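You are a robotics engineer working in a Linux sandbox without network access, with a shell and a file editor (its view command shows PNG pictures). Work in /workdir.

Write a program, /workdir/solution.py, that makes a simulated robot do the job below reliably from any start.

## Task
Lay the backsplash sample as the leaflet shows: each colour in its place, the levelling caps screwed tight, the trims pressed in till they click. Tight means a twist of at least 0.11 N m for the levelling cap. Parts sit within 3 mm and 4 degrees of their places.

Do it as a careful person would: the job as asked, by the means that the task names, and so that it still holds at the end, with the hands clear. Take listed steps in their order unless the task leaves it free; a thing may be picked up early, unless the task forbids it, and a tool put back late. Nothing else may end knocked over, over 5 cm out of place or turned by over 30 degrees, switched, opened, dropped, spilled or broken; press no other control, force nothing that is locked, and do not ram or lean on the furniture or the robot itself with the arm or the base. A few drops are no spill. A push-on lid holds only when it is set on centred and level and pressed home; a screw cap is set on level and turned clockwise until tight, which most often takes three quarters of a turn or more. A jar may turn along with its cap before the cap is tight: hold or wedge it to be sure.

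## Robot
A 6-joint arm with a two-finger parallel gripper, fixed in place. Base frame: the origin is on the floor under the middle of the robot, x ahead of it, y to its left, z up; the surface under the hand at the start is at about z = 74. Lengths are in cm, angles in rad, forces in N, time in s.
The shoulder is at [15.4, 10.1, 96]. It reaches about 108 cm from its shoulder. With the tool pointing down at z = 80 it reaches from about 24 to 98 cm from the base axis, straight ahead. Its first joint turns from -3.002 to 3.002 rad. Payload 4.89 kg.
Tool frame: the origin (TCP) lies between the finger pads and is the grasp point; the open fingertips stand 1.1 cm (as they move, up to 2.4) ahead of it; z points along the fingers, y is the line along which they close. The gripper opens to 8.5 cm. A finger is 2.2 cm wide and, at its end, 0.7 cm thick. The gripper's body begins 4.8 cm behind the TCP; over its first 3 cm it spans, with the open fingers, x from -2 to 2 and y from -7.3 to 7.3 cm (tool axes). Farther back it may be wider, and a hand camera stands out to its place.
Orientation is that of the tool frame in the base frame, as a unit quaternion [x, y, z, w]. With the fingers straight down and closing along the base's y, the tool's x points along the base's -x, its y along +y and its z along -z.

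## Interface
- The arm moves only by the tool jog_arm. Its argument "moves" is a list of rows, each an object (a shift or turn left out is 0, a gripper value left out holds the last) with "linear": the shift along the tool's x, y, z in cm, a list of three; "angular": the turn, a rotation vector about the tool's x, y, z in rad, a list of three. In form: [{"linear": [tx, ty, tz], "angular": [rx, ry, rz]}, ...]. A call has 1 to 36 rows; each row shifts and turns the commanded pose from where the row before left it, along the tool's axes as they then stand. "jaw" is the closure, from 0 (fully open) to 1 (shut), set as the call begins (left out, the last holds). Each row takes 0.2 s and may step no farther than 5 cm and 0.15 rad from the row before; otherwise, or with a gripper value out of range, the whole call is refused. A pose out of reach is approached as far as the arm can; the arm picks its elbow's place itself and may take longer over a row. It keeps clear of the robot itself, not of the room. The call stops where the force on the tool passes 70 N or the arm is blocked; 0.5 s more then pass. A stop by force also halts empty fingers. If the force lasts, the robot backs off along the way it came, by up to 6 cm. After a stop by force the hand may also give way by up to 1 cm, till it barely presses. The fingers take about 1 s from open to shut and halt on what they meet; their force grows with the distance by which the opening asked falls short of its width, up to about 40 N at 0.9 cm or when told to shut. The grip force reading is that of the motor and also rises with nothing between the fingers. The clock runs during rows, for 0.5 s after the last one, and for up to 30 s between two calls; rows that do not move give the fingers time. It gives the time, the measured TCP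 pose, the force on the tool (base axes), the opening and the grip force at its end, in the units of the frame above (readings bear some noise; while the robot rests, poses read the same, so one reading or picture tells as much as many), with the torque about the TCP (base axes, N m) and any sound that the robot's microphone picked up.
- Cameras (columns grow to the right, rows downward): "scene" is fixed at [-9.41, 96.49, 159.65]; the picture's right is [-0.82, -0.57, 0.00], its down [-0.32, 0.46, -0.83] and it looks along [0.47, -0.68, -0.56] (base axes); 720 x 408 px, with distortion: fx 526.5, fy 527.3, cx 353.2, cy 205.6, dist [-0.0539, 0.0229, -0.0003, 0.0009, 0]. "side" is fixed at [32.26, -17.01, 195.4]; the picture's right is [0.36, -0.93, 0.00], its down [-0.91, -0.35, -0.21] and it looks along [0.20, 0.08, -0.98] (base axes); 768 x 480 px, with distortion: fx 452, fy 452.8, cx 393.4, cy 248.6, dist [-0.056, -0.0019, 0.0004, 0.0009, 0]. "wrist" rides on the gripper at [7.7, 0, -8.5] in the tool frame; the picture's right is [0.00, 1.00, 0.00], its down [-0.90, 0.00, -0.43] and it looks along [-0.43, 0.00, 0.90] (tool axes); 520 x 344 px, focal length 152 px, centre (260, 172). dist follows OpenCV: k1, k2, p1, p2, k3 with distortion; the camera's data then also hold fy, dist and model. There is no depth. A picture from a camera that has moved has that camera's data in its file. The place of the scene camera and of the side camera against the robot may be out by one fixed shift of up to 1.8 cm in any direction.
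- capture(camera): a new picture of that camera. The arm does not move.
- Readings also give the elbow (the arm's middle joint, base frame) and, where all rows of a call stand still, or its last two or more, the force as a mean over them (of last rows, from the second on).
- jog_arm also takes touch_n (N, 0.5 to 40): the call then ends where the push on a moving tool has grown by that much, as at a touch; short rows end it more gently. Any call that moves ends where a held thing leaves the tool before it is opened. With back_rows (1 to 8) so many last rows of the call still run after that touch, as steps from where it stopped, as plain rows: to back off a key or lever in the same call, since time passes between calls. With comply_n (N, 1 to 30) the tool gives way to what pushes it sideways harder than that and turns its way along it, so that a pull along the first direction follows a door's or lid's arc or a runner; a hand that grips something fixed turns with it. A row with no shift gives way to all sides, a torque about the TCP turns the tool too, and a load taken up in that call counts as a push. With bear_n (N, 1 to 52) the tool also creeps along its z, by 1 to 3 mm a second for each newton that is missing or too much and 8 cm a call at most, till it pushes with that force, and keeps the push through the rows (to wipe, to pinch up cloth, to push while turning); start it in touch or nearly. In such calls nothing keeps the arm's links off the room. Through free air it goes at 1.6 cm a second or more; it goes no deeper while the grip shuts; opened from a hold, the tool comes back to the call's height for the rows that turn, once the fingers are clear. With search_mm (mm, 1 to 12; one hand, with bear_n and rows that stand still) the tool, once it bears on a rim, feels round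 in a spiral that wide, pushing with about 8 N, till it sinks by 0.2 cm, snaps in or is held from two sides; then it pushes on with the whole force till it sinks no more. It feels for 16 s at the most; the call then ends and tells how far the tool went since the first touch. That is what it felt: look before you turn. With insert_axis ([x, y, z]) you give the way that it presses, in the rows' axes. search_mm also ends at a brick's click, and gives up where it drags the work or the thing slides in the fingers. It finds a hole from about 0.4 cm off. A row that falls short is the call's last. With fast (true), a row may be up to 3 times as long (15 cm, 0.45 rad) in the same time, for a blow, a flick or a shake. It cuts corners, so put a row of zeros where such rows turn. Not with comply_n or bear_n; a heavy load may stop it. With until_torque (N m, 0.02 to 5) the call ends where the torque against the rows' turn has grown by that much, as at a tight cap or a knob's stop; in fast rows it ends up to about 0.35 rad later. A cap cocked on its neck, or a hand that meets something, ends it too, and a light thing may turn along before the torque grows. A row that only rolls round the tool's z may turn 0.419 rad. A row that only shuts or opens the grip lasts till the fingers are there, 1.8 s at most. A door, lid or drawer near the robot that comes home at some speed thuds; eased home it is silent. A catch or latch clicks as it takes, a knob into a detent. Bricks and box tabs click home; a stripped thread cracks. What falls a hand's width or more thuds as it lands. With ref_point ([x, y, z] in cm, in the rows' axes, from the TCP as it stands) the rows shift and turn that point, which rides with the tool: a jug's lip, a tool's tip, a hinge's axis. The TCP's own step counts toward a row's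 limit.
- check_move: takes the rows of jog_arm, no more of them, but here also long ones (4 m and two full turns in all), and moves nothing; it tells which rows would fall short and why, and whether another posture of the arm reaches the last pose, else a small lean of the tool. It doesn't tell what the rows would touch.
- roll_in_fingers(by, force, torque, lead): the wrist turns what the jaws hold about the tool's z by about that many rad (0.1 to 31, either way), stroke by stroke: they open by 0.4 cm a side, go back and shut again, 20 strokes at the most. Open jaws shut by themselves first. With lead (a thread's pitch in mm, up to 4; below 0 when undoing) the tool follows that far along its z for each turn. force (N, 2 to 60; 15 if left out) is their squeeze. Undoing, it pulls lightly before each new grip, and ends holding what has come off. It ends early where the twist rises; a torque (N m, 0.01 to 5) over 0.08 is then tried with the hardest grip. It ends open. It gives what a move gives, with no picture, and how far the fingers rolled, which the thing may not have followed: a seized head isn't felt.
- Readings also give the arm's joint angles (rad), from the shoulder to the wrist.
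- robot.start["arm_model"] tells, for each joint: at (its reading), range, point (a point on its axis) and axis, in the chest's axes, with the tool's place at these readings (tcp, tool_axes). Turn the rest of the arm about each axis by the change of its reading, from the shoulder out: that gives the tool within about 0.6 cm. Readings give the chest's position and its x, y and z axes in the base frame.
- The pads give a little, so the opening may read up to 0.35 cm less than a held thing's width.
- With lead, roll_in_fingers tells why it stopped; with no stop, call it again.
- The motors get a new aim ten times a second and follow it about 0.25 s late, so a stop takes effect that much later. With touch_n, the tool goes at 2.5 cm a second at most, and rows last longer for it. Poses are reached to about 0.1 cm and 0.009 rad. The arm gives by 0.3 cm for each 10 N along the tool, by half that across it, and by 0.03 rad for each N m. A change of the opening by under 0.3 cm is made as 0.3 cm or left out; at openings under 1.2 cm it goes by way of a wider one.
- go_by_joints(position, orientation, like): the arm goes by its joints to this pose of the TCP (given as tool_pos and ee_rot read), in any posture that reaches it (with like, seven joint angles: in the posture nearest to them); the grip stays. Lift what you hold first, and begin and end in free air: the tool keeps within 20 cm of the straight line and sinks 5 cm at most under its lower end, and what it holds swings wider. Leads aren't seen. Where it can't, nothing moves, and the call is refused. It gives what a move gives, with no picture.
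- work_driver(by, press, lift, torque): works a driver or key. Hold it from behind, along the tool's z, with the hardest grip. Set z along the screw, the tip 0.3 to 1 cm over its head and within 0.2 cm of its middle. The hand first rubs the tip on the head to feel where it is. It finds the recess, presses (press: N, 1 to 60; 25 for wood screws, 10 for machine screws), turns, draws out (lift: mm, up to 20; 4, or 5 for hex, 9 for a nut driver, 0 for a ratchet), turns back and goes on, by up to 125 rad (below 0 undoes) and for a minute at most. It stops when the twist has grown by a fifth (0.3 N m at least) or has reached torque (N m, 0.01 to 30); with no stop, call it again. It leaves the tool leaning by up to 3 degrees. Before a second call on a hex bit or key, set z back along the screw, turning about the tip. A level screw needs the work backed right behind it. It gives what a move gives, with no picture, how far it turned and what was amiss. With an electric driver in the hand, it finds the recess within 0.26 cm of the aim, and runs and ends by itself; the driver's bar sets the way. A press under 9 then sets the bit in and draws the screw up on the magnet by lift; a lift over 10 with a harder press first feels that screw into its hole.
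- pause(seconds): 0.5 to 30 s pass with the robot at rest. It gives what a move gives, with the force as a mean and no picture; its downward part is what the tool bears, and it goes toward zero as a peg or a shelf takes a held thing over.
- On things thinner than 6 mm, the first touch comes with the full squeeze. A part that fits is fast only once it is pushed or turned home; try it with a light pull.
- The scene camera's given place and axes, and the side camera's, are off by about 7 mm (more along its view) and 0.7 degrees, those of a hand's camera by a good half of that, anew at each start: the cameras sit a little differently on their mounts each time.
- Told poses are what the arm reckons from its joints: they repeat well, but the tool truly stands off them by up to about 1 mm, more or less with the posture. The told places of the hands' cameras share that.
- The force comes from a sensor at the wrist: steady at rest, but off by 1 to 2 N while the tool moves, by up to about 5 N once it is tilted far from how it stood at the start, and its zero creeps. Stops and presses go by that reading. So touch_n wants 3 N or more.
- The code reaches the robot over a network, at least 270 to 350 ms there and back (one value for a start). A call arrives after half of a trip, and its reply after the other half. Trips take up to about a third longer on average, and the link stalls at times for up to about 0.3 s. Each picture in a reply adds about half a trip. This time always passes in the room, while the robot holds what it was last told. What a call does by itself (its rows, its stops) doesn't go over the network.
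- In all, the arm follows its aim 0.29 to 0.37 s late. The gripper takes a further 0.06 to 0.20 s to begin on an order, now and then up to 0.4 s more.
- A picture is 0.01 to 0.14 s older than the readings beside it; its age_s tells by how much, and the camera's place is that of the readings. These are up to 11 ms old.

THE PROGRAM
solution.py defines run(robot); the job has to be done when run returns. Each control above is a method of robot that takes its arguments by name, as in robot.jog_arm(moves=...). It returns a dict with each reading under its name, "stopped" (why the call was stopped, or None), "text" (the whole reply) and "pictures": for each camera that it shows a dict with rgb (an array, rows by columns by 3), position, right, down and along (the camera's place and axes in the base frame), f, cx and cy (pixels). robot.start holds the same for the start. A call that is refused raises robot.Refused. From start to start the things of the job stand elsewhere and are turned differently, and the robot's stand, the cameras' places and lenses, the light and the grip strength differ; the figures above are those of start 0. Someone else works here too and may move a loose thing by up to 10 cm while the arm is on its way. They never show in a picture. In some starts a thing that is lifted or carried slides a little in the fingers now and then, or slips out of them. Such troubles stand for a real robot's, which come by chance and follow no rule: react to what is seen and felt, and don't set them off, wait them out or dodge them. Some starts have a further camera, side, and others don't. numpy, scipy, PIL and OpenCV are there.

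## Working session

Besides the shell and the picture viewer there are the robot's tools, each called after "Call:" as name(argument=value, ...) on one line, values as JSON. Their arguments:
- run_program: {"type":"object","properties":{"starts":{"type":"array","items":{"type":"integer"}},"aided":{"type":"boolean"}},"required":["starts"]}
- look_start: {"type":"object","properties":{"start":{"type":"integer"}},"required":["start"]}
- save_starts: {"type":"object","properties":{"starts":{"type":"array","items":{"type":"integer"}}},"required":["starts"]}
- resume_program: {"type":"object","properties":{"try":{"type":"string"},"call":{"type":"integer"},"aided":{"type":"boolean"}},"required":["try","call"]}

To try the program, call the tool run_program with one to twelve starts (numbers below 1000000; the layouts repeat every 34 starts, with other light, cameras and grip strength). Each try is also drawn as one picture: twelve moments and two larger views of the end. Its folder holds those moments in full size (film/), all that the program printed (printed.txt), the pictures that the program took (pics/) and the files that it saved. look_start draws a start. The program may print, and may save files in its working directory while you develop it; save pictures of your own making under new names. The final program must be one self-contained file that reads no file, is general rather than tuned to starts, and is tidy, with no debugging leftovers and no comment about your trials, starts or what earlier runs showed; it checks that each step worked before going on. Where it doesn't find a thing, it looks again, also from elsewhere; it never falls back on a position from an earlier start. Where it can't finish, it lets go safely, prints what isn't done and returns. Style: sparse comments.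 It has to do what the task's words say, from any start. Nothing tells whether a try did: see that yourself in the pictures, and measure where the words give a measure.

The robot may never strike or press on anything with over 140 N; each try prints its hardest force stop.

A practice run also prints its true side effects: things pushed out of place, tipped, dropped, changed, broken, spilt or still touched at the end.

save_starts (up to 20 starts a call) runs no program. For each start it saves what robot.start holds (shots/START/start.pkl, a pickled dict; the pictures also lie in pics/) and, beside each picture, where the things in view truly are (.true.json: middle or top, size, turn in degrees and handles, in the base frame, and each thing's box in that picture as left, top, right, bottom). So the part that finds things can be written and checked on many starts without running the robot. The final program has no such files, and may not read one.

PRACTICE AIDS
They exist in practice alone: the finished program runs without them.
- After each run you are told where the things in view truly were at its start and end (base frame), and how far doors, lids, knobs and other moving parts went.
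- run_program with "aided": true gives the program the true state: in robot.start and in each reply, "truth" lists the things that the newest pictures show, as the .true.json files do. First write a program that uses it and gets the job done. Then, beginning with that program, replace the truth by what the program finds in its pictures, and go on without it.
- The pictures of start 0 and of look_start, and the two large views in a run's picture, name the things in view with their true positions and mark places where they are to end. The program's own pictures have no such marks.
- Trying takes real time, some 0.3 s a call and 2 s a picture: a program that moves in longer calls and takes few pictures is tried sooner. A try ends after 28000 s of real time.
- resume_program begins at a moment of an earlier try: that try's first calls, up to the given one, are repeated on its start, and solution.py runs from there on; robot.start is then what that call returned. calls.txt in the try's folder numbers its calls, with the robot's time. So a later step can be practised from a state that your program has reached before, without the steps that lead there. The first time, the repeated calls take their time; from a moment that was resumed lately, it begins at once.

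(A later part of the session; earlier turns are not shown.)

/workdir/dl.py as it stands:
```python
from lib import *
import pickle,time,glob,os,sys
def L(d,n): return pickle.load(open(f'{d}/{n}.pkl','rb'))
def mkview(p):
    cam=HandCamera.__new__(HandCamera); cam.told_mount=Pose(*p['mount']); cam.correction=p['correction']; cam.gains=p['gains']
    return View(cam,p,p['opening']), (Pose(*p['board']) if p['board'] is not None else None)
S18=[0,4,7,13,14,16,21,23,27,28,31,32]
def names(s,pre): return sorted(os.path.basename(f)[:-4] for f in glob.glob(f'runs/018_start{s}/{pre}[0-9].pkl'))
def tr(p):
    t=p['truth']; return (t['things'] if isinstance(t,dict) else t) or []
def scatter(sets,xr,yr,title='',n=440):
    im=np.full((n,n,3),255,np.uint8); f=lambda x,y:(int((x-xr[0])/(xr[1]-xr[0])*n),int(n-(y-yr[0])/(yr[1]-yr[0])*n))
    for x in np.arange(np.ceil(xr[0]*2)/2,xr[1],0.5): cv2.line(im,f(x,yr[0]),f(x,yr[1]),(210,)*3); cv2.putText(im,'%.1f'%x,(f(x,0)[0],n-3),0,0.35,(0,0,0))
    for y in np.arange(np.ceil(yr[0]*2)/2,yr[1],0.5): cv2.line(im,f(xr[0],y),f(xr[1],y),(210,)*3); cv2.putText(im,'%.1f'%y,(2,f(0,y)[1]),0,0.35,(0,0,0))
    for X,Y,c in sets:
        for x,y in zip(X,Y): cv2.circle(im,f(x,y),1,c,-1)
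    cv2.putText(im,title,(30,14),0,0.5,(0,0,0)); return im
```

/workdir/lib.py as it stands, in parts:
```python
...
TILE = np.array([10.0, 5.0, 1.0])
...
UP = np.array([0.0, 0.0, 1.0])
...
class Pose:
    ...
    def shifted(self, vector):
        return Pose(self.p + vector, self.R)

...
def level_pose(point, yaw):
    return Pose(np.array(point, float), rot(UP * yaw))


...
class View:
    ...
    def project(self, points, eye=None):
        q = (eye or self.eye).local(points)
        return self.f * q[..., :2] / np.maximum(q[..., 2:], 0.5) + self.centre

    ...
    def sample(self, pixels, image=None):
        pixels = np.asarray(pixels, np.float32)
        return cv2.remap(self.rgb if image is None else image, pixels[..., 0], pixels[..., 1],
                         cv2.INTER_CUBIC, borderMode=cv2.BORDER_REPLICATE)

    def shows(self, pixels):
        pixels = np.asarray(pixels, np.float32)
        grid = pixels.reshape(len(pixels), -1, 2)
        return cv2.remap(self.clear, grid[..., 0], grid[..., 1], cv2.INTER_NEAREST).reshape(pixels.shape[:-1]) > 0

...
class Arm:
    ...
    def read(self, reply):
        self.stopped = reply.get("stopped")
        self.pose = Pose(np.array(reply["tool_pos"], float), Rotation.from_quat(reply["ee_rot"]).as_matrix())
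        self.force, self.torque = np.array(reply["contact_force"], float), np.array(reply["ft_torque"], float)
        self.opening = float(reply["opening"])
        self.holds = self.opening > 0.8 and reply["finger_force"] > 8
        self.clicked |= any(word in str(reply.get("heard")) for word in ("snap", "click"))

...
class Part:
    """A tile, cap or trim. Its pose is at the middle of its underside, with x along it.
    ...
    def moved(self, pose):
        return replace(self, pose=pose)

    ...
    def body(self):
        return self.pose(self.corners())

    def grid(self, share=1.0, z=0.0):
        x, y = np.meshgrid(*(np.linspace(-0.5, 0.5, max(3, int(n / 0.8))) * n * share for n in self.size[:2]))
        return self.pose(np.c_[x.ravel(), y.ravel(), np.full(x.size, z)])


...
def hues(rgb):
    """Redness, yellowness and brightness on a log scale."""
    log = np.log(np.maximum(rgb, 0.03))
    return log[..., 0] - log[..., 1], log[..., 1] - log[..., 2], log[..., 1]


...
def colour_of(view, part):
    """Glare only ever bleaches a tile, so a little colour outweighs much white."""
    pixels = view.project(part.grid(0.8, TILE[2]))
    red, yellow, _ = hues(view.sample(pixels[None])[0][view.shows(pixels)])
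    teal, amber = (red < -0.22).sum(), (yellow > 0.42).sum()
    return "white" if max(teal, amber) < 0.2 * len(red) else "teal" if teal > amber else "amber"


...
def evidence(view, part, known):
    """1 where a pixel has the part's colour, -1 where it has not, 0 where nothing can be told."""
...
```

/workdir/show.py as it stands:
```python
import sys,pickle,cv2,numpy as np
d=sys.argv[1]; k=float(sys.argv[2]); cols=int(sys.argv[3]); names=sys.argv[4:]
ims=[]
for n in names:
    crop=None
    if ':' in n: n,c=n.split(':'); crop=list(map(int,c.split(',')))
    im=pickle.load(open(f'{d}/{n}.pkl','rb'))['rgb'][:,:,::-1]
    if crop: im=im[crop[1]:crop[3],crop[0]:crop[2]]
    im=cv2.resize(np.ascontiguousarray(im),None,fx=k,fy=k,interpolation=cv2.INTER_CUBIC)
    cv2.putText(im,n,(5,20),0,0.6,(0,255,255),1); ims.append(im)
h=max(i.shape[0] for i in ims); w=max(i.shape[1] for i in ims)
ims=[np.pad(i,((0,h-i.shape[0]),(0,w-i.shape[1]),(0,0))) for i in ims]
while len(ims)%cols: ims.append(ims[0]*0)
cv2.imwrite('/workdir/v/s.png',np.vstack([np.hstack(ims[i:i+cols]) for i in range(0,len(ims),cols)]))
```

```bash
cd /workdir && awk '/^## start/{p=($2=="start179")} p' /tmp/s037.txt | cut -c1-1800 | head -12 | tail -7;  awk '/^## start/{p=($2=="start187")} p' /tmp/s037.txt | cut -c1-500 | tail -14; grep -n "PIC" runs/037_start176/log.txt | sed -n 64,70p; cat k11.py
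```

```text
 c459 PROBLEM screw_cap forced drop c460 LOST cap [0.4, -9.8, 10.6] c572 STRAY cap p113 at [21.6, -35.1, -0.5] fill 0.98 err [-0.0, -0.0, -0.0] yaw -65 tilt 107/104 c614 STRAY cap p134 at [21.9, -35.4, -0.1] fill 0.97 err [-0.2, -0.3, 0.4] yaw 31 tilt 98/104 c656 STRAY cap p155 at [21.9, -35.1, 0.7] fill 0.97 err [0.0, -0.3, 1.2] yaw 40 tilt 54/104 c698 STRAY cap p176 at [21.9, -35.4, -0.4] fill 0.96 err [-0.3, -0.4, 0.1] yaw 37 tilt 94/104 c740 STRAY cap p197 at [21.7, -35.0, -0.1] fill 0.95 err [0.1, -0.1, 0.4] yaw -73 tilt 110/104 c782 STRAY cap p218 at [21.7, -35.1, -0.3] fill 0.97 err [0.0, -0.1, 0.1] yaw -82 tilt 108/104 c824 STRAY cap p239 at [22.0, -35.3, 0.1] fill 0.97 err [-0.1, -0.4, 0.6] yaw 17 tilt 67/104 c866 STRAY cap p260 at [22.0, -35.3, 0.3] fill 0.98 err [-0.2, -0.5, 0.8] yaw 49 tilt 50/104 c908 STRAY cap p281 at [21.6, -35.1, -0.4] fill 0.97 err [0.0, -0.1, 0.1] yaw -76 tilt 108/104 c950 STRAY cap p302 at [21.5, -35.2, -0.6] fill 0.96 err [-0.1, 0.1, -0.1] yaw 16 tilt 102/104 
 c952 PROBLEM screw_cap no  cap could be taken c996 STRAY cap p324 at [22.0, -35.3, 0.0] fill 0.96 err [-0.1, -0.4, 0.5] yaw 32 tilt 102/104 c1038 STRAY cap p345 at [21.9, -35.6, -0.5] fill 0.95 err [-0.5, -0.4, -0.0] yaw 16 tilt 107/104 c1080 STRAY cap p366 at [21.9, -35.5, -0.4] fill 0.98 err [-0.3, -0.3, 0.1] yaw 36 tilt 97/104 c1122 STRAY cap p387 at [22.0, -35.2, 0.1] fill 0.95 err [-0.1, -0.4, 0.6] yaw 36 tilt 72/104 c1164 STRAY cap p408 at [21.6, -34.9, 0.1] fill 0.99 err [0.2, -0.0, 0.5] yaw -63 tilt 109/104 c1206 STRAY cap p429 at [22.0, -35.2, 0.3] fill 0.98 err [-0.1, -0.4, 0.7] yaw 45 tilt 64/104 c1248 STRAY cap p450 at [21.6, -35.0, -0.2] fill 0.94 err [0.1, -0.1, 0.3] yaw -46 tilt 109/104 c1290 STRAY cap p471 at [21.6, -35.0, 0.0] fill 0.97 err [0.2, -0.1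, 0.5] yaw -45 tilt 111/104 c1332 STRAY cap p492 at [22.0, -35.4, -0.3] fill 0.95 err [-0.3, -0.4, 0.2] yaw 34 tilt 101/104 c1374 STRAY cap p513 at [22.0, -35.4, 0.1] fill 1.00 err [-0.2, -0.4, 0.6] yaw 39 tilt 52/104 
 c1382 PROBLEM screw_cap no  cap could be taken c1426 STRAY cap p538 at [22.1, -35.5, -0.3] fill 0.96 err [-0.3, -0.5, 0.2] yaw 36 tilt 117/104 c1468 STRAY cap p559 at [21.6, -35.2, -0.4] fill 0.97 err [-0.0, 0.0, 0.0] yaw 13 tilt 97/104 c1510 STRAY cap p580 at [21.9, -35.3, 0.0] fill 0.97 err [-0.1, -0.4, 0.5] yaw -73 tilt 65/104 c1552 STRAY cap p601 at [22.0, -35.2, 0.3] fill 0.97 err [-0.1, -0.4, 0.7] yaw 46 tilt 60/104 c1594 STRAY cap p622 at [22.0, -35.3, 0.0] fill 0.95 err [-0.1, -0.4, 0.5] yaw 45 tilt 68/104 c1636 STRAY cap p643 at [22.0, -35.3, 0.1] fill 0.99 err [-0.2, -0.4, 0.6] yaw 43 tilt 65/104 c1678 STRAY cap p664 at [21.7, -35.1, -0.3] fill 0.97 err [0.1, -0.1, 0.2] yaw -67 tilt 105/104 c1720 STRAY cap p685 at [22.0, -35.2, 0.2] fill 0.94 err [-0.0, -0.4, 0.7] yaw 69 tilt 62/104 c1762 STRAY cap p706 at [21.9, -35.4, -0.2] fill 0.95 err [-0.2, -0.3, 0.3] yaw 38 tilt 93/104 c1804 STRAY cap p727 at [21.9, -35.3, 0.0] fill 0.96 err [-0.2, -0.3, 0.5] yaw 30 tilt 75/104 
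 c1806 PROBLEM screw_cap no  cap could be taken c1850 STRAY cap p749 at [21.9, -35.3, -0.0] fill 0.94 err [-0.2, -0.4, 0.5] yaw 36 tilt 101/104 c1892 STRAY cap p770 at [21.7, -35.0, -0.1] fill 0.94 err [0.1, -0.1, 0.4] yaw -58 tilt 103/104 c1934 STRAY cap p791 at [21.6, -35.1, -0.4] fill 0.96 err [0.0, -0.1, 0.1] yaw -72 tilt 112/104 c1976 STRAY cap p812 at [21.4, -35.2, -0.5] fill 0.97 err [-0.0, 0.2, -0.1] yaw 7 tilt 106/104 c2018 STRAY cap p833 at [21.9, -35.3, 0.0] fill 0.95 err [-0.2, -0.4, 0.5] yaw 7 tilt 71/104 c2060 STRAY cap p854 at [22.0, -35.4, -0.4] fill 0.94 err [-0.3, -0.4, 0.1] yaw 24 tilt 103/104 c2102 STRAY cap p875 at [21.9, -35.2, 0.3] fill 0.99 err [-0.1, -0.3, 0.7] yaw 42 tilt 67/104 c2144 STRAY cap p896 at [21.7, -35.1, -0.5] fill 0.95 err [-0.0, -0.1, -0.1] yaw -80 tilt 108/104 c2186 STRAY cap p917 at [22.0, -35.3, 0.0] fill 1.00 err [-0.2, -0.4, 0.5] yaw 20 tilt 99/104 c2228 STRAY cap p938 at [21.9, -35.2, 0.4] fill 0.94 err [-0.0, -0.3, 0.9] yaw 47 tilt 63/104 
 c2230 PROBLEM screw_cap no  cap could be taken c2274 STRAY cap p960 at [22.0, -35.4, 0.1] fill 0.99 err [-0.2, -0.4, 0.6] yaw 35 tilt 53/104 c2322 STRAY cap p984 at [21.9, -35.4, -0.2] fill 0.98 err [-0.3, -0.3, 0.3] yaw 30 tilt 105/104 c2364 STRAY cap p1005 at [21.5, -35.1, -0.3] fill 0.99 err [0.0, 0.1, 0.2] yaw 22 tilt 117/104 c2406 STRAY cap p1026 at [21.5, -35.0, -0.0] fill 0.96 err [0.1, 0.1, 0.5] yaw 15 tilt 112/104 c2448 STRAY cap p1047 at [21.5, -35.0, -0.1] fill 0.94 err [0.2, 0.1, 0.3] yaw 8 tilt 110/104 c2490 STRAY cap p1068 at [21.4, -35.1, -0.3] fill 0.96 err [0.0, 0.2, 0.2] yaw 9 tilt 108/104 c2532 STRAY cap p1089 at [22.0, -35.5, -0.6] fill 0.95 err [-0.3, -0.4, -0.1] yaw 27 tilt 102/104 c2574 STRAY cap p1110 at [21.4, -35.1, -0.4] fill 0.94 err [0.0, 0.2, 0.1] yaw -63 tilt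 106/104 c2616 STRAY cap p1131 at [21.9, -35.5, -0.2] fill 1.00 err [-0.3, -0.3, 0.2] yaw -6 tilt 108/104 c2658 STRAY cap p1152 at [21.9, -35.3, 0.1] fill 0.97 err [-0.2, -0.4, 0.5] yaw 10 tilt 65/104 
 c2660 PROBLEM screw_cap no  cap could be taken c2704 STRAY cap p1174 at [21.9, -35.1, 0.6] fill 0.98 err [0.0, -0.4, 1.1] yaw 55 tilt 51/104 c2746 STRAY cap p1195 at [21.9, -35.3, 0.0] fill 0.96 err [-0.2, -0.4, 0.5] yaw -33 tilt 70/104 c2788 STRAY cap p1216 at [21.9, -35.5, -0.5] fill 0.96 err [-0.4, -0.4, -0.1] yaw 30 tilt 103/104 c2830 STRAY cap p1237 at [21.7, -35.0, -0.3] fill 0.96 err [0.1, -0.1, 0.2] yaw -61 tilt 109/104 c2872 STRAY cap p1258 at [21.7, -35.2, -0.5] fill 0.98 err [-0.0, -0.1, -0.0] yaw -51 tilt 112/104 c2914 STRAY cap p1279 at [22.0, -35.4, -0.1] fill 0.95 err [-0.2, -0.4, 0.4] yaw 33 tilt 102/104 c2956 STRAY cap p1300 at [21.9, -35.1, 0.6] fill 0.98 err [0.0, -0.4, 1.1] yaw 42 tilt 59/104 c2998 STRAY cap p1321 at [22.0, -35.5, -0.6] fill 0.97 err [-0.4, -0.4, -0.1] yaw 32 tilt 102/104 c3040 STRAY cap p1342 at [21.7, -35.0, -0.2] fill 0.97 err [0.1, -0.1, 0.3] yaw -62 tilt 105/104 c3082 STRAY cap p1363 at [21.5, -35.1, -0.4] fill 0.93 err [0.0, 0.1, 0.1] yaw 61 tilt 109/104 
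 c3084 PROBLEM screw_cap no  cap could be taken c3128 STRAY cap p1385 at [22.0, -35.2, 0.2] fill 0.95 err [-0.1, -0.4, 0.7] yaw 58 tilt 70/104 c3170 STRAY cap p1406 at [21.6, -35.3, -0.5] fill 0.97 err [-0.1, -0.1, -0.1] yaw -71 tilt 99/104 c3212 STRAY cap p1427 at [21.6, -35.0, 0.0] fill 0.96 err [0.1, -0.0, 0.5] yaw -64 tilt 99/104 c3254 STRAY cap p1448 at [21.9, -35.6, -0.6] fill 0.99 err [-0.4, -0.3, -0.2] yaw 28 tilt 103/104 c3296 STRAY cap p1469 at [22.0, -35.3, -0.2] fill 0.97 err [-0.2, -0.4, 0.3] yaw 38 tilt 99/104 c3338 STRAY cap p1490 at [21.9, -35.4, -0.2] fill 0.95 err [-0.3, -0.4, 0.3] yaw 32 tilt 105/104 c3380 STRAY cap p1511 at [21.4, -35.1, -0.5] fill 0.96 err [0.0, 0.2, 0.0] yaw 3 tilt 105/104 c3422 STRAY cap p1532 at [22.0, -35.5, -0.5] fill 0.96 err [-0.4, -0.4, -0.0] yaw 13 tilt 110/104 c3464 STRAY cap p1553 at [22.0, -35.6, -0.5] fill 0.98 err [-0.4, -0.4, -0.1] yaw 44 tilt 103/104 c3506 STRAY cap p1574 at [21.4, -35.2, -0.5] fill 0.96 err [-0.0, 0.2, -0.0] yaw -10 tilt 102/104 
 c683 PROBLEM fit_trim the long trim left the fingers c684 LOST long [-0.8, 8.8, 5.9] c696 STRAY long trim p121 at [-1.0, 9.7, 1.0] fill 0.93 err [0.0, 0.4, 0.3] yaw -1 tilt 20/90 f-longS c713 STRAY long trim p126 at [-1.0, 9.8, 0.9] fill 0.94 err [0.0, 0.4, 0.2] yaw -1 tilt 11/90 f-longS c730 STRAY long trim p131 at [-0.7, 10.0, 0.9] fill 0.95 err [0.0, 0.2, 0.2] yaw -1 tilt 6/90 f-longS c747 STRAY long trim p136 at [0.2, 10.3, 0.8] fill 0.94 err [0.1, -0.3, 0.1] yaw -0 tilt 3/90 f-longS R-1 b0
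 c821 PROBLEM fit_trim the short trim left the fingers c822 LOST short [34.6, 12.1, 5.1] c834 STRAY short trim p146 at [34.6, 12.2, -1.0] fill 0.80 err [0.0, -0.1, -0.1] yaw -0 tilt 2/0 b0.23 s0.05 P2.08/T/17.4/1.97 R1 b0.01 s0.16 P1.96/F/55.9/1.98 R1 R1 
 c963 PROBLEM fit_trim forced drop c964 LOST short [12.6, -2.1, 11.8] c976 STRAY short trim p158 at [12.9, -1.7, 2.5] fill 0.40 err [0.3, -0.3, 0.3] yaw -2 tilt 12/0 c1000 STRAY short trim p170 at [12.8, -1.9, 2.4] fill 0.28 err [0.1, -0.2, 0.3] yaw -0 tilt 9/0 c1008 STRAY short trim p174 at [12.8, -2.1, 2.1] fill 0.36 err [-0.1, -0.2, -0.1] yaw -0 tilt 7/0 c1018 STRAY short trim p179 at [4.6, 9.6, 1.4] fill 0.01 err [11.6, 8.0, -0.8] yaw -68 tilt 18/0 c1026 STRAY short trim p183 at [12.8, -2.1,
 c1054 PROBLEM fit_trim the short trim is not between the fingers c1067 STRAY short trim p200 at [71.0, 5.6, 5.9] fill 0.87 err [7.8, -58.3, 3.7] yaw 25 tilt 24/0 f-shortS 
 c1071 PROBLEM fit_trim the short trim is not between the fingers c1102 STRAY short trim p214 at [12.8, -1.9, 2.7] fill 0.29 err [0.1, -0.1, 0.5] yaw -1 tilt 6/0 c1110 STRAY short trim p218 at [12.9, -2.2, 2.3] fill 0.22 err [-0.1, -0.2, 0.1] yaw -1 tilt 12/0 c1120 STRAY short trim p223 at [1.8, 9.6, 1.2] fill 0.12 err [11.5, 10.9, -1.0] yaw -68 tilt 18/0 c1128 STRAY short trim p227 at [12.8, -2.0, 2.4] fill 0.37 err [-0.0, -0.2, 0.2] yaw -1 tilt 8/0 c1136 STRAY short trim p231 at [14.5, 2.4, 2.
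 c1156 PROBLEM fit_trim the short trim is not between the fingers c1187 STRAY short trim p253 at [12.8, -2.1, 2.4] fill 0.31 err [-0.0, -0.2, 0.2] yaw -1 tilt 5/0 c1195 STRAY short trim p257 at [12.7, -2.1, 2.4] fill 0.21 err [-0.1, -0.1, 0.2] yaw -0 tilt 6/0 c1207 STRAY short trim p263 at [12.9, -2.1, 2.3] fill 0.35 err [-0.0, -0.3, 0.1] yaw -0 tilt 12/0 c1215 STRAY short trim p267 at [12.8, -1.9, 2.5] fill 0.19 err [0.1, -0.2, 0.3] yaw -1 tilt 14/0 c1223 STRAY short trim p271 at [70.0, 11.2, 5
 c1371 PROBLEM fit_trim the short trim is not between the fingers c1402 STRAY short trim p357 at [12.8, -2.0, 2.4] fill 0.29 err [0.0, -0.2, 0.2] yaw -0 tilt 3/0 c1410 STRAY short trim p361 at [12.9, -2.1, 2.2] fill 0.38 err [-0.0, -0.3, -0.0] yaw -1 tilt 10/0 c1420 STRAY short trim p366 at [-3.0, 9.7, 1.4] fill -0.12 err [9.8, -13.3, 0.7] yaw -88 tilt 16/0 c1428 STRAY short trim p370 at [12.8, -2.0, 2.4] fill 0.35 err [0.0, -0.2, 0.2] yaw -0 tilt 5/0 c1436 STRAY short trim p374 at [12.7, -2.1, 
 c1456 PROBLEM fit_trim the short trim is not between the fingers c1469 STRAY short trim p387 at [69.5, 5.4, 7.9] fill 0.80 err [7.7, -56.9, 5.7] yaw 39 tilt 29/0 f-shortS 
 c1473 PROBLEM fit_trim the short trim is not between the fingers c1486 STRAY short trim p392 at [70.5, 5.9, 7.0] fill 0.82 err [8.1, -57.9, 4.8] yaw 32 tilt 30/0 f-shortS 
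 c1490 PROBLEM fit_trim the short trim is not between the fingers c1503 STRAY short trim p397 at [69.8, 5.1, 7.3] fill 0.82 err [7.3, -57.2, 5.1] yaw 35 tilt 28/0 f-shortS 
 c1507 PROBLEM fit_trim the short trim is not between the fingers c1538 STRAY short trim p411 at [12.8, -1.9, 2.4] fill 0.28 err [0.1, -0.2, 0.2] yaw -0 tilt 8/0 c1546 STRAY short trim p415 at [12.8, -2.1, 2.4] fill 0.33 err [-0.0, -0.2, 0.2] yaw -1 tilt 8/0 c1558 STRAY short trim p421 at [12.9, -2.0, 2.3] fill 0.47 err [0.0, -0.3, 0.1] yaw -1 tilt 8/0 c1566 STRAY short trim p425 at [12.8, -2.0, 2.5] fill 0.22 err [0.0, -0.1, 0.3] yaw -1 tilt 16/0 c1574 STRAY short trim p429 at [69.2, 9.2, 6.2] 
 c1586 PROBLEM fit_trim the short trim is not between the fingers c1599 STRAY short trim p438 at [70.9, 8.5, 7.8] fill 0.87 err [10.7, -58.3, 5.6] yaw 70 tilt 13/0 f-shortS 
 c1603 PROBLEM fit_trim the short trim is not between the fingers c1616 STRAY short trim p443 at [70.2, 7.4, 9.1] fill 0.79 err [9.6, -57.5, 6.9] yaw 64 tilt 25/0 f-shortS 
 c1620 PROBLEM fit_trim the short trim is not between the fingers c1621 END 4400.1  | Not done: the right trim, the last check of the trims - the short trim is not between the fingers
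426:  c316 PIC p63 _look4<look_at
444:  c332 PIC p64 _look4<look_at
453:  c334 PIC p65 _look4<look_at
455:  c336 PIC p66 _look4<look_at
457:  c338 PIC p67 _look4<look_at
459:  c340 PIC p68 _look4<look_at
461:  c342 PIC p69 _look4<look_at
from dl import *
d='runs/'+sys.argv[1]; kind,col=sys.argv[2],sys.argv[3].strip('-'); ims=[]
for n in sys.argv[4:]:
    v,b=mkview(L(d,n)); part=Part(kind,sizes_of(kind)[0],b,col); e=evidence(v,part,[])
    ims.append(np.hstack([np.clip(v.rgb*130,0,255).astype(np.uint8),cv2.cvtColor(((e+1)*127).astype(np.uint8),cv2.COLOR_GRAY2RGB)]))
cv2.imwrite('v/s.png',np.vstack(ims)[...,::-1])
```

```bash
cd /workdir && cat > k18.py <<'EOF'
from dl import *
# k18.py run sN ... : views, evidence with the known masks, fitted outline
rows=[]
for a in sys.argv[1:]:
    r,n=a.split(':'); d='runs/'+r; s=L(d,'s'+n); P=lambda t:Part(t[0],t[1],Pose(t[2],t[3]),t[4]); part,found=P(s['part']),P(s['found']); A=[];B=[]
    for name in s['views']:
        v,b=mkview(L(d,name)); e=evidence(v,part,s['known']); c=v.project(found.centre).round().astype(int); x,y=np.clip(c[0]-90,0,340),np.clip(c[1]-70,0,204)
        im=np.clip(v.rgb*130,0,255).astype(np.uint8); ev=cv2.cvtColor(((e+1)*127).astype(np.uint8),cv2.COLOR_GRAY2RGB)
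        cv2.polylines(ev,[cv2.convexHull(v.project(found.body()).round().astype(np.int32))],True,(255,0,0))
        A.append(im[y:y+140,x:x+180]); B.append(ev[y:y+140,x:x+180])
    rows+=[np.hstack(A),np.hstack(B)]
cv2.imwrite('v/s.png',cv2.resize(np.vstack(rows)[...,::-1],None,fx=2,fy=2,interpolation=cv2.INTER_CUBIC))
EOF
python3 k18.py 037_start191:129 037_start187:158
```

```text
(no output)
```

View /workdir/v/s.png

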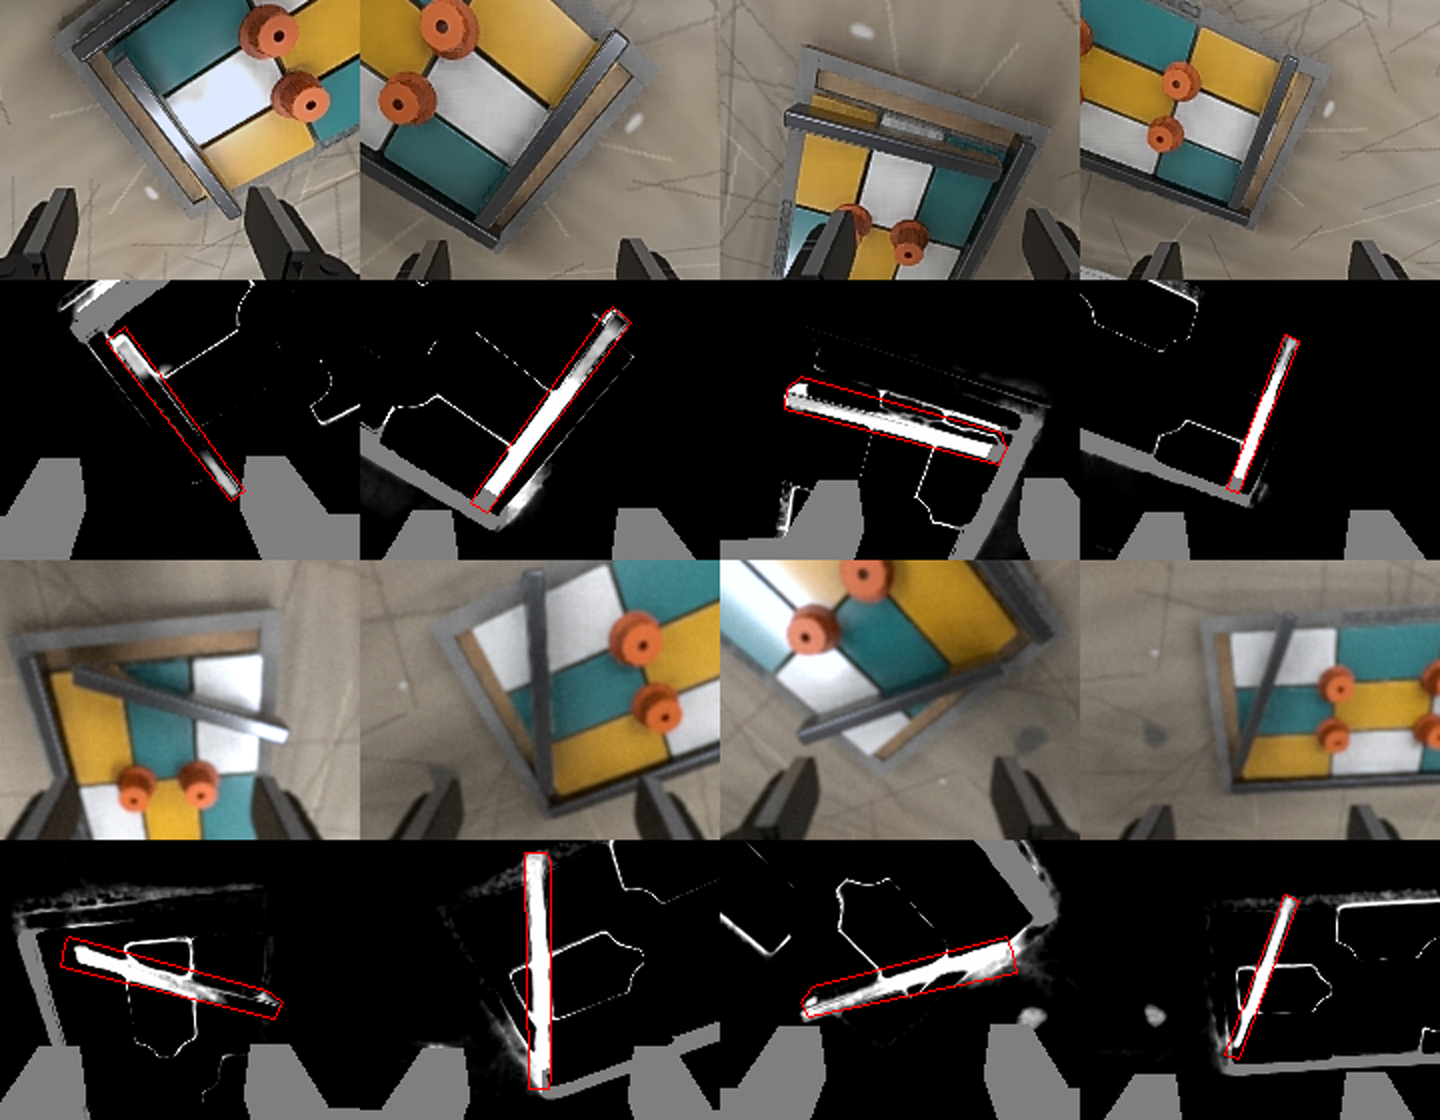

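```bash
cd /workdir && python3 show.py runs/037_start176 1.5 2 p64 p65 && cat k9.py
```

```text
from dl import *
from multiprocessing import Pool
def one(f):
    s=pickle.load(open(f,'rb')); d=os.path.dirname(f); k,size,p,R,col=s['part']; part=Part(k,size,Pose(p,R),col)
    P=[L(d,n) for n in s['views']]; V=[mkview(p)[0] for p in P]; b=mkview(P[0])[1]
    T=[t for t in tr(P[2]) if k in t['name']]
    t=min(T,key=lambda t:np.linalg.norm(t['centre']-s['point']))
    known=[kb for kb in s['known'] if len(kb)==6 or (k=='tile' and len(kb)==8 and 9<np.ptp(kb,axis=0).max()<12 and colour_of(V[3],Part('tile',TILE,level_pose(kb.mean(0)-0.5*UP,b.yaw)))==col)] if int(d[5:8])<24 else s['known']
    room=Room(b)
    room.laid=[Part(k_,s_,Pose(p_,R_),c_) for k_,s_,p_,R_,c_ in s['laid']] if 'laid' in s else [Part('tile',TILE,room.place(10.4*i,5.4*j)) for i in (-1,0,1) for j in (-1,0,1)]*(k!='tile')
    t0=time.time(); F,fill=fit_stray(V,part,known,s['point'],room.ground)
    return '%s %s %s fill %.2f err %s yaw %.0f tilt %.0f/%s %s %.0fs'%(f[5:],col,k,fill,np.round(F.centre-t['centre'],1).tolist(),np.degrees(wrap(F.pose.yaw-np.radians(t['yaw']+90*(k=='short')),np.pi))*(k!='cap'),np.degrees(np.arccos(np.clip(F.pose.R[2,2],-1,1))),t.get('tilt',0),'lying'*int(F.lying),time.time()-t0)
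if __name__=='__main__':
    fs=[f for f in sorted(glob.glob('runs/%s_*/s*.pkl'%sys.argv[1])) if len(sys.argv)<3 or any(w in str(pickle.load(open(f,'rb'))['part'][::4]) for w in sys.argv[2:])]
    with Pool(2) as P: print('\n'.join(P.map(one,fs)))
```

View /workdir/v/s.png

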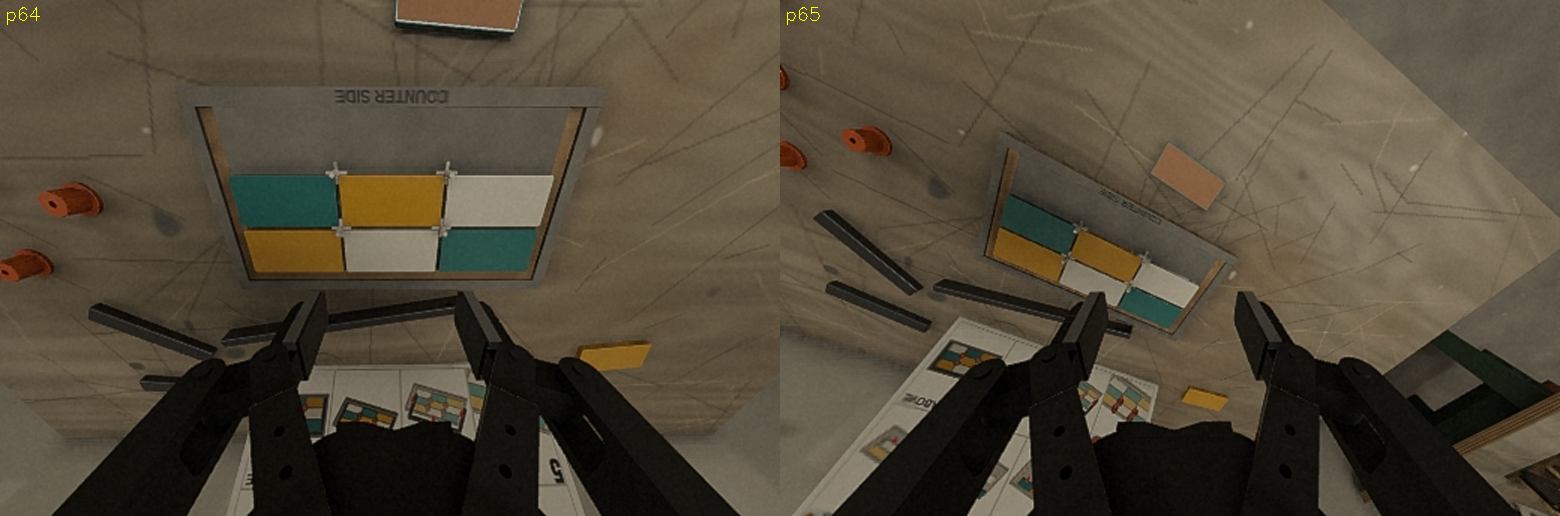

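```bash
cd /workdir && cat > k19.py <<'EOF'
from dl import *
def st(v,pts,name):
    px=v.project(pts); ok=v.shows(px)
    if ok.sum()<3: return ''
    r,y,b=hues(v.sample(px[None])[0][ok]); return ' %s r%.2f y%.2f b%.2f'%(name,np.median(r),np.median(y),np.median(b))
for d,ns,c in (('037_start176',range(64,80,2),(46.6,25.3)),('026_start6',(40,41,42),None)):
  for n in ns:
    p=L('runs/'+d,'p%d'%n); v,b=mkview(p); o=d+' p%d'%n
    for t in tr(p):
        q=level_pose(t['centre'],np.radians(t['yaw']))
        if 'tile' in t['name']:
            tile=Part('tile',TILE,q)
            if t.get('tilt',0)>90: o+=st(v,tile.grid(0.7,0.5),'BACK')
            elif v.shows(v.project(tile.grid(0.7,0.5))).all() and colour_of(v,tile.moved(q.shifted(-0.5*UP)))=='amber' and 'amber' not in o: o+=st(v,tile.grid(0.7,0.5),'amber')
        if 'cap' in t['name'] and 'cap' not in o: o+=st(v,q([[.7,0,1.3],[-.7,0,1.3],[0,.7,1.3],[0,-.7,1.3]]),'cap')
    o+=st(v,b([[s*16.3,y,-0.5] for s in(-1,1) for y in range(-7,8)]),'groove')+st(v,b([[x,-22,-2] for x in range(-30,30)]),'wood')
    print(o)
EOF
python3 k19.py
```

```text
037_start176 p64 amber r0.30 y1.16 b-0.02 BACK r0.26 y0.24 b0.10 cap r0.70 y0.50 b-0.31 groove r0.13 y0.23 b-0.13
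037_start176 p66 amber r0.31 y1.13 b-0.16 BACK r0.26 y0.23 b0.06 cap r0.71 y0.63 b-0.40 groove r0.21 y0.30 b-0.31 wood r0.05 y0.08 b0.09
037_start176 p68 amber r0.28 y1.02 b0.03 groove r0.20 y0.26 b-0.21
037_start176 p70 amber r0.28 y1.28 b0.20 BACK r0.26 y0.24 b0.11 cap r0.69 y0.62 b-0.27 groove r0.18 y0.26 b-0.02
037_start176 p72 amber r0.27 y1.04 b0.21 BACK r0.26 y0.24 b0.11 cap r0.68 y0.61 b-0.23 groove r0.15 y0.21 b0.02 wood r0.05 y0.09 b0.15
037_start176 p74 amber r0.29 y1.21 b0.03 BACK r0.26 y0.24 b0.08 cap r0.71 y0.67 b-0.34 groove r0.20 y0.27 b-0.24 wood r0.04 y0.07 b0.17
037_start176 p76 amber r0.29 y1.20 b0.03 BACK r0.27 y0.24 b0.00 groove r0.21 y0.27 b-0.19 wood r0.04 y0.07 b0.15
037_start176 p78 amber r0.28 y1.41 b0.16 cap r0.61 y0.35 b-0.19 groove r0.20 y0.26 b-0.17
026_start6 p40 BACK r0.29 y0.24 b-0.16 amber r0.27 y1.39 b0.17 cap r0.64 y0.46 b-0.26 groove r0.18 y0.25 b-0.09
026_start6 p41 BACK r0.26 y0.23 b-0.02 amber r0.26 y1.14 b0.12 cap r0.65 y0.50 b-0.27 groove r0.17 y0.23 b-0.12 wood r0.03 y0.06 b0.18
026_start6 p42 cap r0.69 y0.67 b-0.11 wood r0.04 y0.07 b0.28
```

```bash
cd /workdir && cat > k20.py <<'EOF'
import sys,re
for l in open('/tmp/s037.txt').read().split('## ')[1:]:
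    s=l.split()[0]
    if s[5:] in sys.argv[1:]:
        l=re.sub(r'STRAY (\w+ ?\w*) p(\d+) at (\[[^\]]*\]) fill (\S+) err (\[[^\]]*\]) yaw \S+ tilt (\S+)',lambda m:'<%s p%s %s f%s e%.1f t%s>'%(m[1].split()[0],m[2],[round(x) for x in eval(m[3])],m[4],sum(x*x for x in eval(m[5]))**.5,m[6]),l)
        l=re.sub(r'c\d+ (?!PROBLEM)|LOST \w+ \[[^\]]*\]|lay_rows |screw_cap |fit_trim |PROBLEM | b-?\d\.\d+| s-?\d\.\d+','',l)
        print('##',l[:3000])
EOF
python3 k20.py 202 171 175 183
```

```text
## start171 
 c39 the amber tile is not between the fingers <amber p21 [-32, 18, -2] f0.99 e0.1 t1/0> f-amber 
 c263 forced drop  <amber p53 [-13, -5, 0] f0.97 e0.1 t3/0> f-amberS 
 c371 forced drop  <cap p68 [0, 3, 2] f0.64 e0.2 t90/104> f-capS <cap p73 [-8, -22, -1] f0.88 e0.0 t1/0> 
 c440 forced drop  <cap p82 [23, -2, -1] f0.93 e0.1 t2/0> 
 c466 forced drop  <cap p88 [24, 0, -1] f0.81 e0.2 t103/104> f-capS <cap p92 [30, -8, -1] f0.92 e0.0 t0/0> 
 c580 forced drop  <long p107 [0, 6, 2] f0.66 e0.2 t10/0> f-longS P2.16/T/33.0/2.05 R1 
 c674 forced drop  <short p117 [1, -4, 1] f0.72 e0.4 t44/90> f-shortS R1 P2.04/F/54.7/2.01 R1 R1 P2.15/T/18.5/2.05 track [-0.08, -0.04] 0.31 0.87 0.78 R-1 P2.02/F/57.7/2.03 R-1 R-1 P2.16/T/17.6/2.04 END 2559.9 FIN n16 e0.12 y0.4  | 

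## start175 
 c89 forced drop  <teal p27 [19, -4, 0] f0.98 e0.2 t20/19> f-tealS <teal p32 [30, -9, -2] f0.99 e0.1 t4/0> 
 c192 forced drop  <teal p46 [-20, -1, 0] f0.97 e0.2 t20/18> f-tealS <teal p51 [-30, -9, -2] f0.97 e0.3 t0/0> pushed (0, 1) 1 0.65 0.59 True 
 c316 forced drop  <teal p66 [-12, -8, 0] f0.97 e0.3 t7/0> f-tealS f-amber f-white 
 c463 forced drop  <cap p86 [0, -16, -1] f0.87 e0.2 t180/180> f-capS <cap p90 [-6, -18, -1] f0.84 e0.2 t4/0> 
 c510 forced drop  <cap p96 [2, -12, 0] f0.81 e0.1 t100/104> f-capS <cap p101 [1, -22, -1] f0.86 e0.2 t1/0> 
 c558 forced drop  <cap p107 [-4, 5, 2] f0.65 e0.5 t97/102> f-capS <cap p112 [-2, -21, -1] f0.84 e0.0 t2/0> P2.16/T/29.0/2.08 R-1 P2.07/F/55.2/2.09 R-1 R-1 
 c820 forced drop  track [-0.02, 0.01] 0.38 0.85 0.62 <short p139 [-16, -2, 1] f0.88 e0.4 t25/153> f-shortS P2.06/F/55.3/2.07 R-1 R-1 P2.18/T/14.8/2.06 P2.16/T/17.1/2.07 END 2686.4 FIN n16 e0.10 y0.1  | 

## start183 
 c137 the teal tile is not between the fingers <teal p35 [-35, -11, -2] f0.96 e0.0 t3/0> 
 c232 forced drop  <teal p49 [-12, -4, 1] f0.98 e0.1 t11/10> f-tealS 
 c266 the teal tile left the fingers  <teal p56 [-9, -12, -2] f0.97 e0.1 t2/0> f-teal f-amber 
 c333 forced drop  <amber p68 [-22, -3, 0] f0.97 e0.1 t12/13> f-amberS 
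 c441 forced drop  <cap p83 [-2, -3, 2] f0.59 e0.2 t98/102> f-capS <cap p88 [-3, -20, -1] f0.87 e0.1 t2/0> 
 c489 forced drop  <cap p94 [-5, -5, 2] f0.67 e0.1 t5/0> f-capS 
 c621 forced drop  <long p115 [-2, 13, -2] f0.97 e0.2 t3/90> f-long R-1 P2.0/F/56.3/2.02 R-1 R-1 P2.12/T/28.7/2.0 R1 P2.01/F/57.5/2.0 R1 R1 <short p134 [10, -6, 1] f0.67 e0.5 t43/90> f-shortS P2.13/T/13.6/2.02 f-short R-1 <short p146 [-9, -6, 1] f0.61 e0.3 t6/90> f-shortS R-1 P2.0/F/53.7/1.99 R-1 R-1 P2.12/T/15.2/2.01 END 2881.4 FIN n16 e0.13 y0.3  | 

## start202 
 c39 the amber tile is not between the fingers <amber p21 [-36, 17, -2] f0.98 e0.1 t1/0> 
 c81 the white tile left the fingers  <white p30 [15, -6, 1] f0.99 e0.1 t1/0> f-whiteS 
 c141 forced drop  tile (-1, 0) white 1 0.8 [-0.26, 0.04] -0.2 <teal p41 [-4, -2, 3] f0.96 e0.2 t18/17> f-tealS <teal p46 [-6, -18, -2] f0.98 e0.1 t3/0> 
 c262 the amber tile left the fingers  <amber p63 [-43, 11, -2] f0.98 e0.2 t1/0> 
 c331 the teal tile left the fingers  <teal p74 [0, -7, 0] f0.99 e0.1 t5/0> f-tealS 
 c476 the cap left the fingers  <cap p95 [50, 10, -1] f0.93 e0.1 t2/0> 
 c545 forced drop  <cap p107 [10, 12, 1] f0.92 e0.2 t80/83> f-capS <cap p112 [30, -3, -1] f0.92 e0.2 t1/0> 
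 c593 forced drop  <cap p118 [30, -2, -1] f0.92 e0.1 t1/0> 
 c644 forced drop  <long p127 [-1, 3, 5] f0.54 e0.1 t2/0> <long p139 [-2, 3, 5] f0.43 e0.5 t4/0> <long p143 [-1, 3, 5] f0.40 e0.3 t6/0> <long p146 [4, 61, 6] f-0.43 e58.1 t17/0> <long p150 [-1, 3, 5] f0.46 e0.1 t2/0> <long p154 [-1, 3, 5] f0.68 e0.3 t3/0> <long p158 [-1, 3, 5] f0.54 e0.4 t3/0> <long p170 [-1, 3, 5] f0.43 e0.4 t3/0> <long p174 [-2, 3, 5] f0.38 e0.7 t12/0> <long p178 [-1, 3, 5] f0.55 e0.2 t3/0> <long p182 [-1, 3, 5] f0.46 e0.4 t2/0> <long p194 [-1, 3, 5] f0.41 e0.3 t7/0> <long p198 [-2, 3, 5] f0.49 e0.6 t6/0> <long p202 [-1, 3, 5] f0.56 e0.2 t3/0> <long p206 [-1, 3, 5] f0.48 e0.2 t1/0> <long p218 [-2, 3, 5] f0.40 e0.7 t9/0> <long p222 [-2, 3, 5] f0.55 e0.5 t8/0> <long p226 [-1, 3, 5] f0.37 e0.4 t8/0> <long p230 [-1, 3, 5] f0.65 e0.3 t4/0> <long p234 [-1, 3, 5] f0.52 e0.1 t4/0> <long p246 [-1, 3, 5] f0.48 e0.2 t2/0> <long p250 [-1, 3, 5] f0.51 e0.3 t2/0> <long p253 [-10, 42, 2] f0.00 e40.4 t31/0> <long p257 [-2, 3, 4] f0.50 e0.8 t5/0> <long p261 [-1, 3, 5] f0.65 e0.1 t2/0> <long p265 [-2, 3, 5] f0.49 e0.5 t5/0> <long p277 [-1, 3, 5] f0.43 e0.3 t8/0> <long p281 [-1, 3, 5] f0.40 e0.2 t4/0> <long p284 [-1, 3, 4] f0.11 e0.8 t3/0> <long p288 [-1, 3, 5] f0.51 e0.3 t4/0> <long p292 [-1, 3, 5] f0.63 e0.4 t3/0> <long p296 [-1, 3, 5] f0.50 e0.1 t8/0> <long p308 [-1, 3, 5] f0.47 e0.3 t6/0> <long p312 [-1, 3, 5] f0.38 e0.4 t9/0> <long p316 [-1, 3, 5] f0.56 e0.4 t3/0> <long p320 [-1, 3, 5] f0.56 e0.2 t2/0> f-longS P2.15/T/32.5/2.05 R1 P2.14/T/16.8/2.04 R-1 P2.02/F/56.4/2.04 R-1 R-1 
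 c1234 forced drop  <short p335 [12, -1, 1] f0.75 e0.4 t37/90> f-shortS R-1 P2.03/F/56.7/2.04 R-1 R-1 P2.18/T/17.8/2.05 END 3862.2 FIN n16 e0.15 y0.3  | 
```

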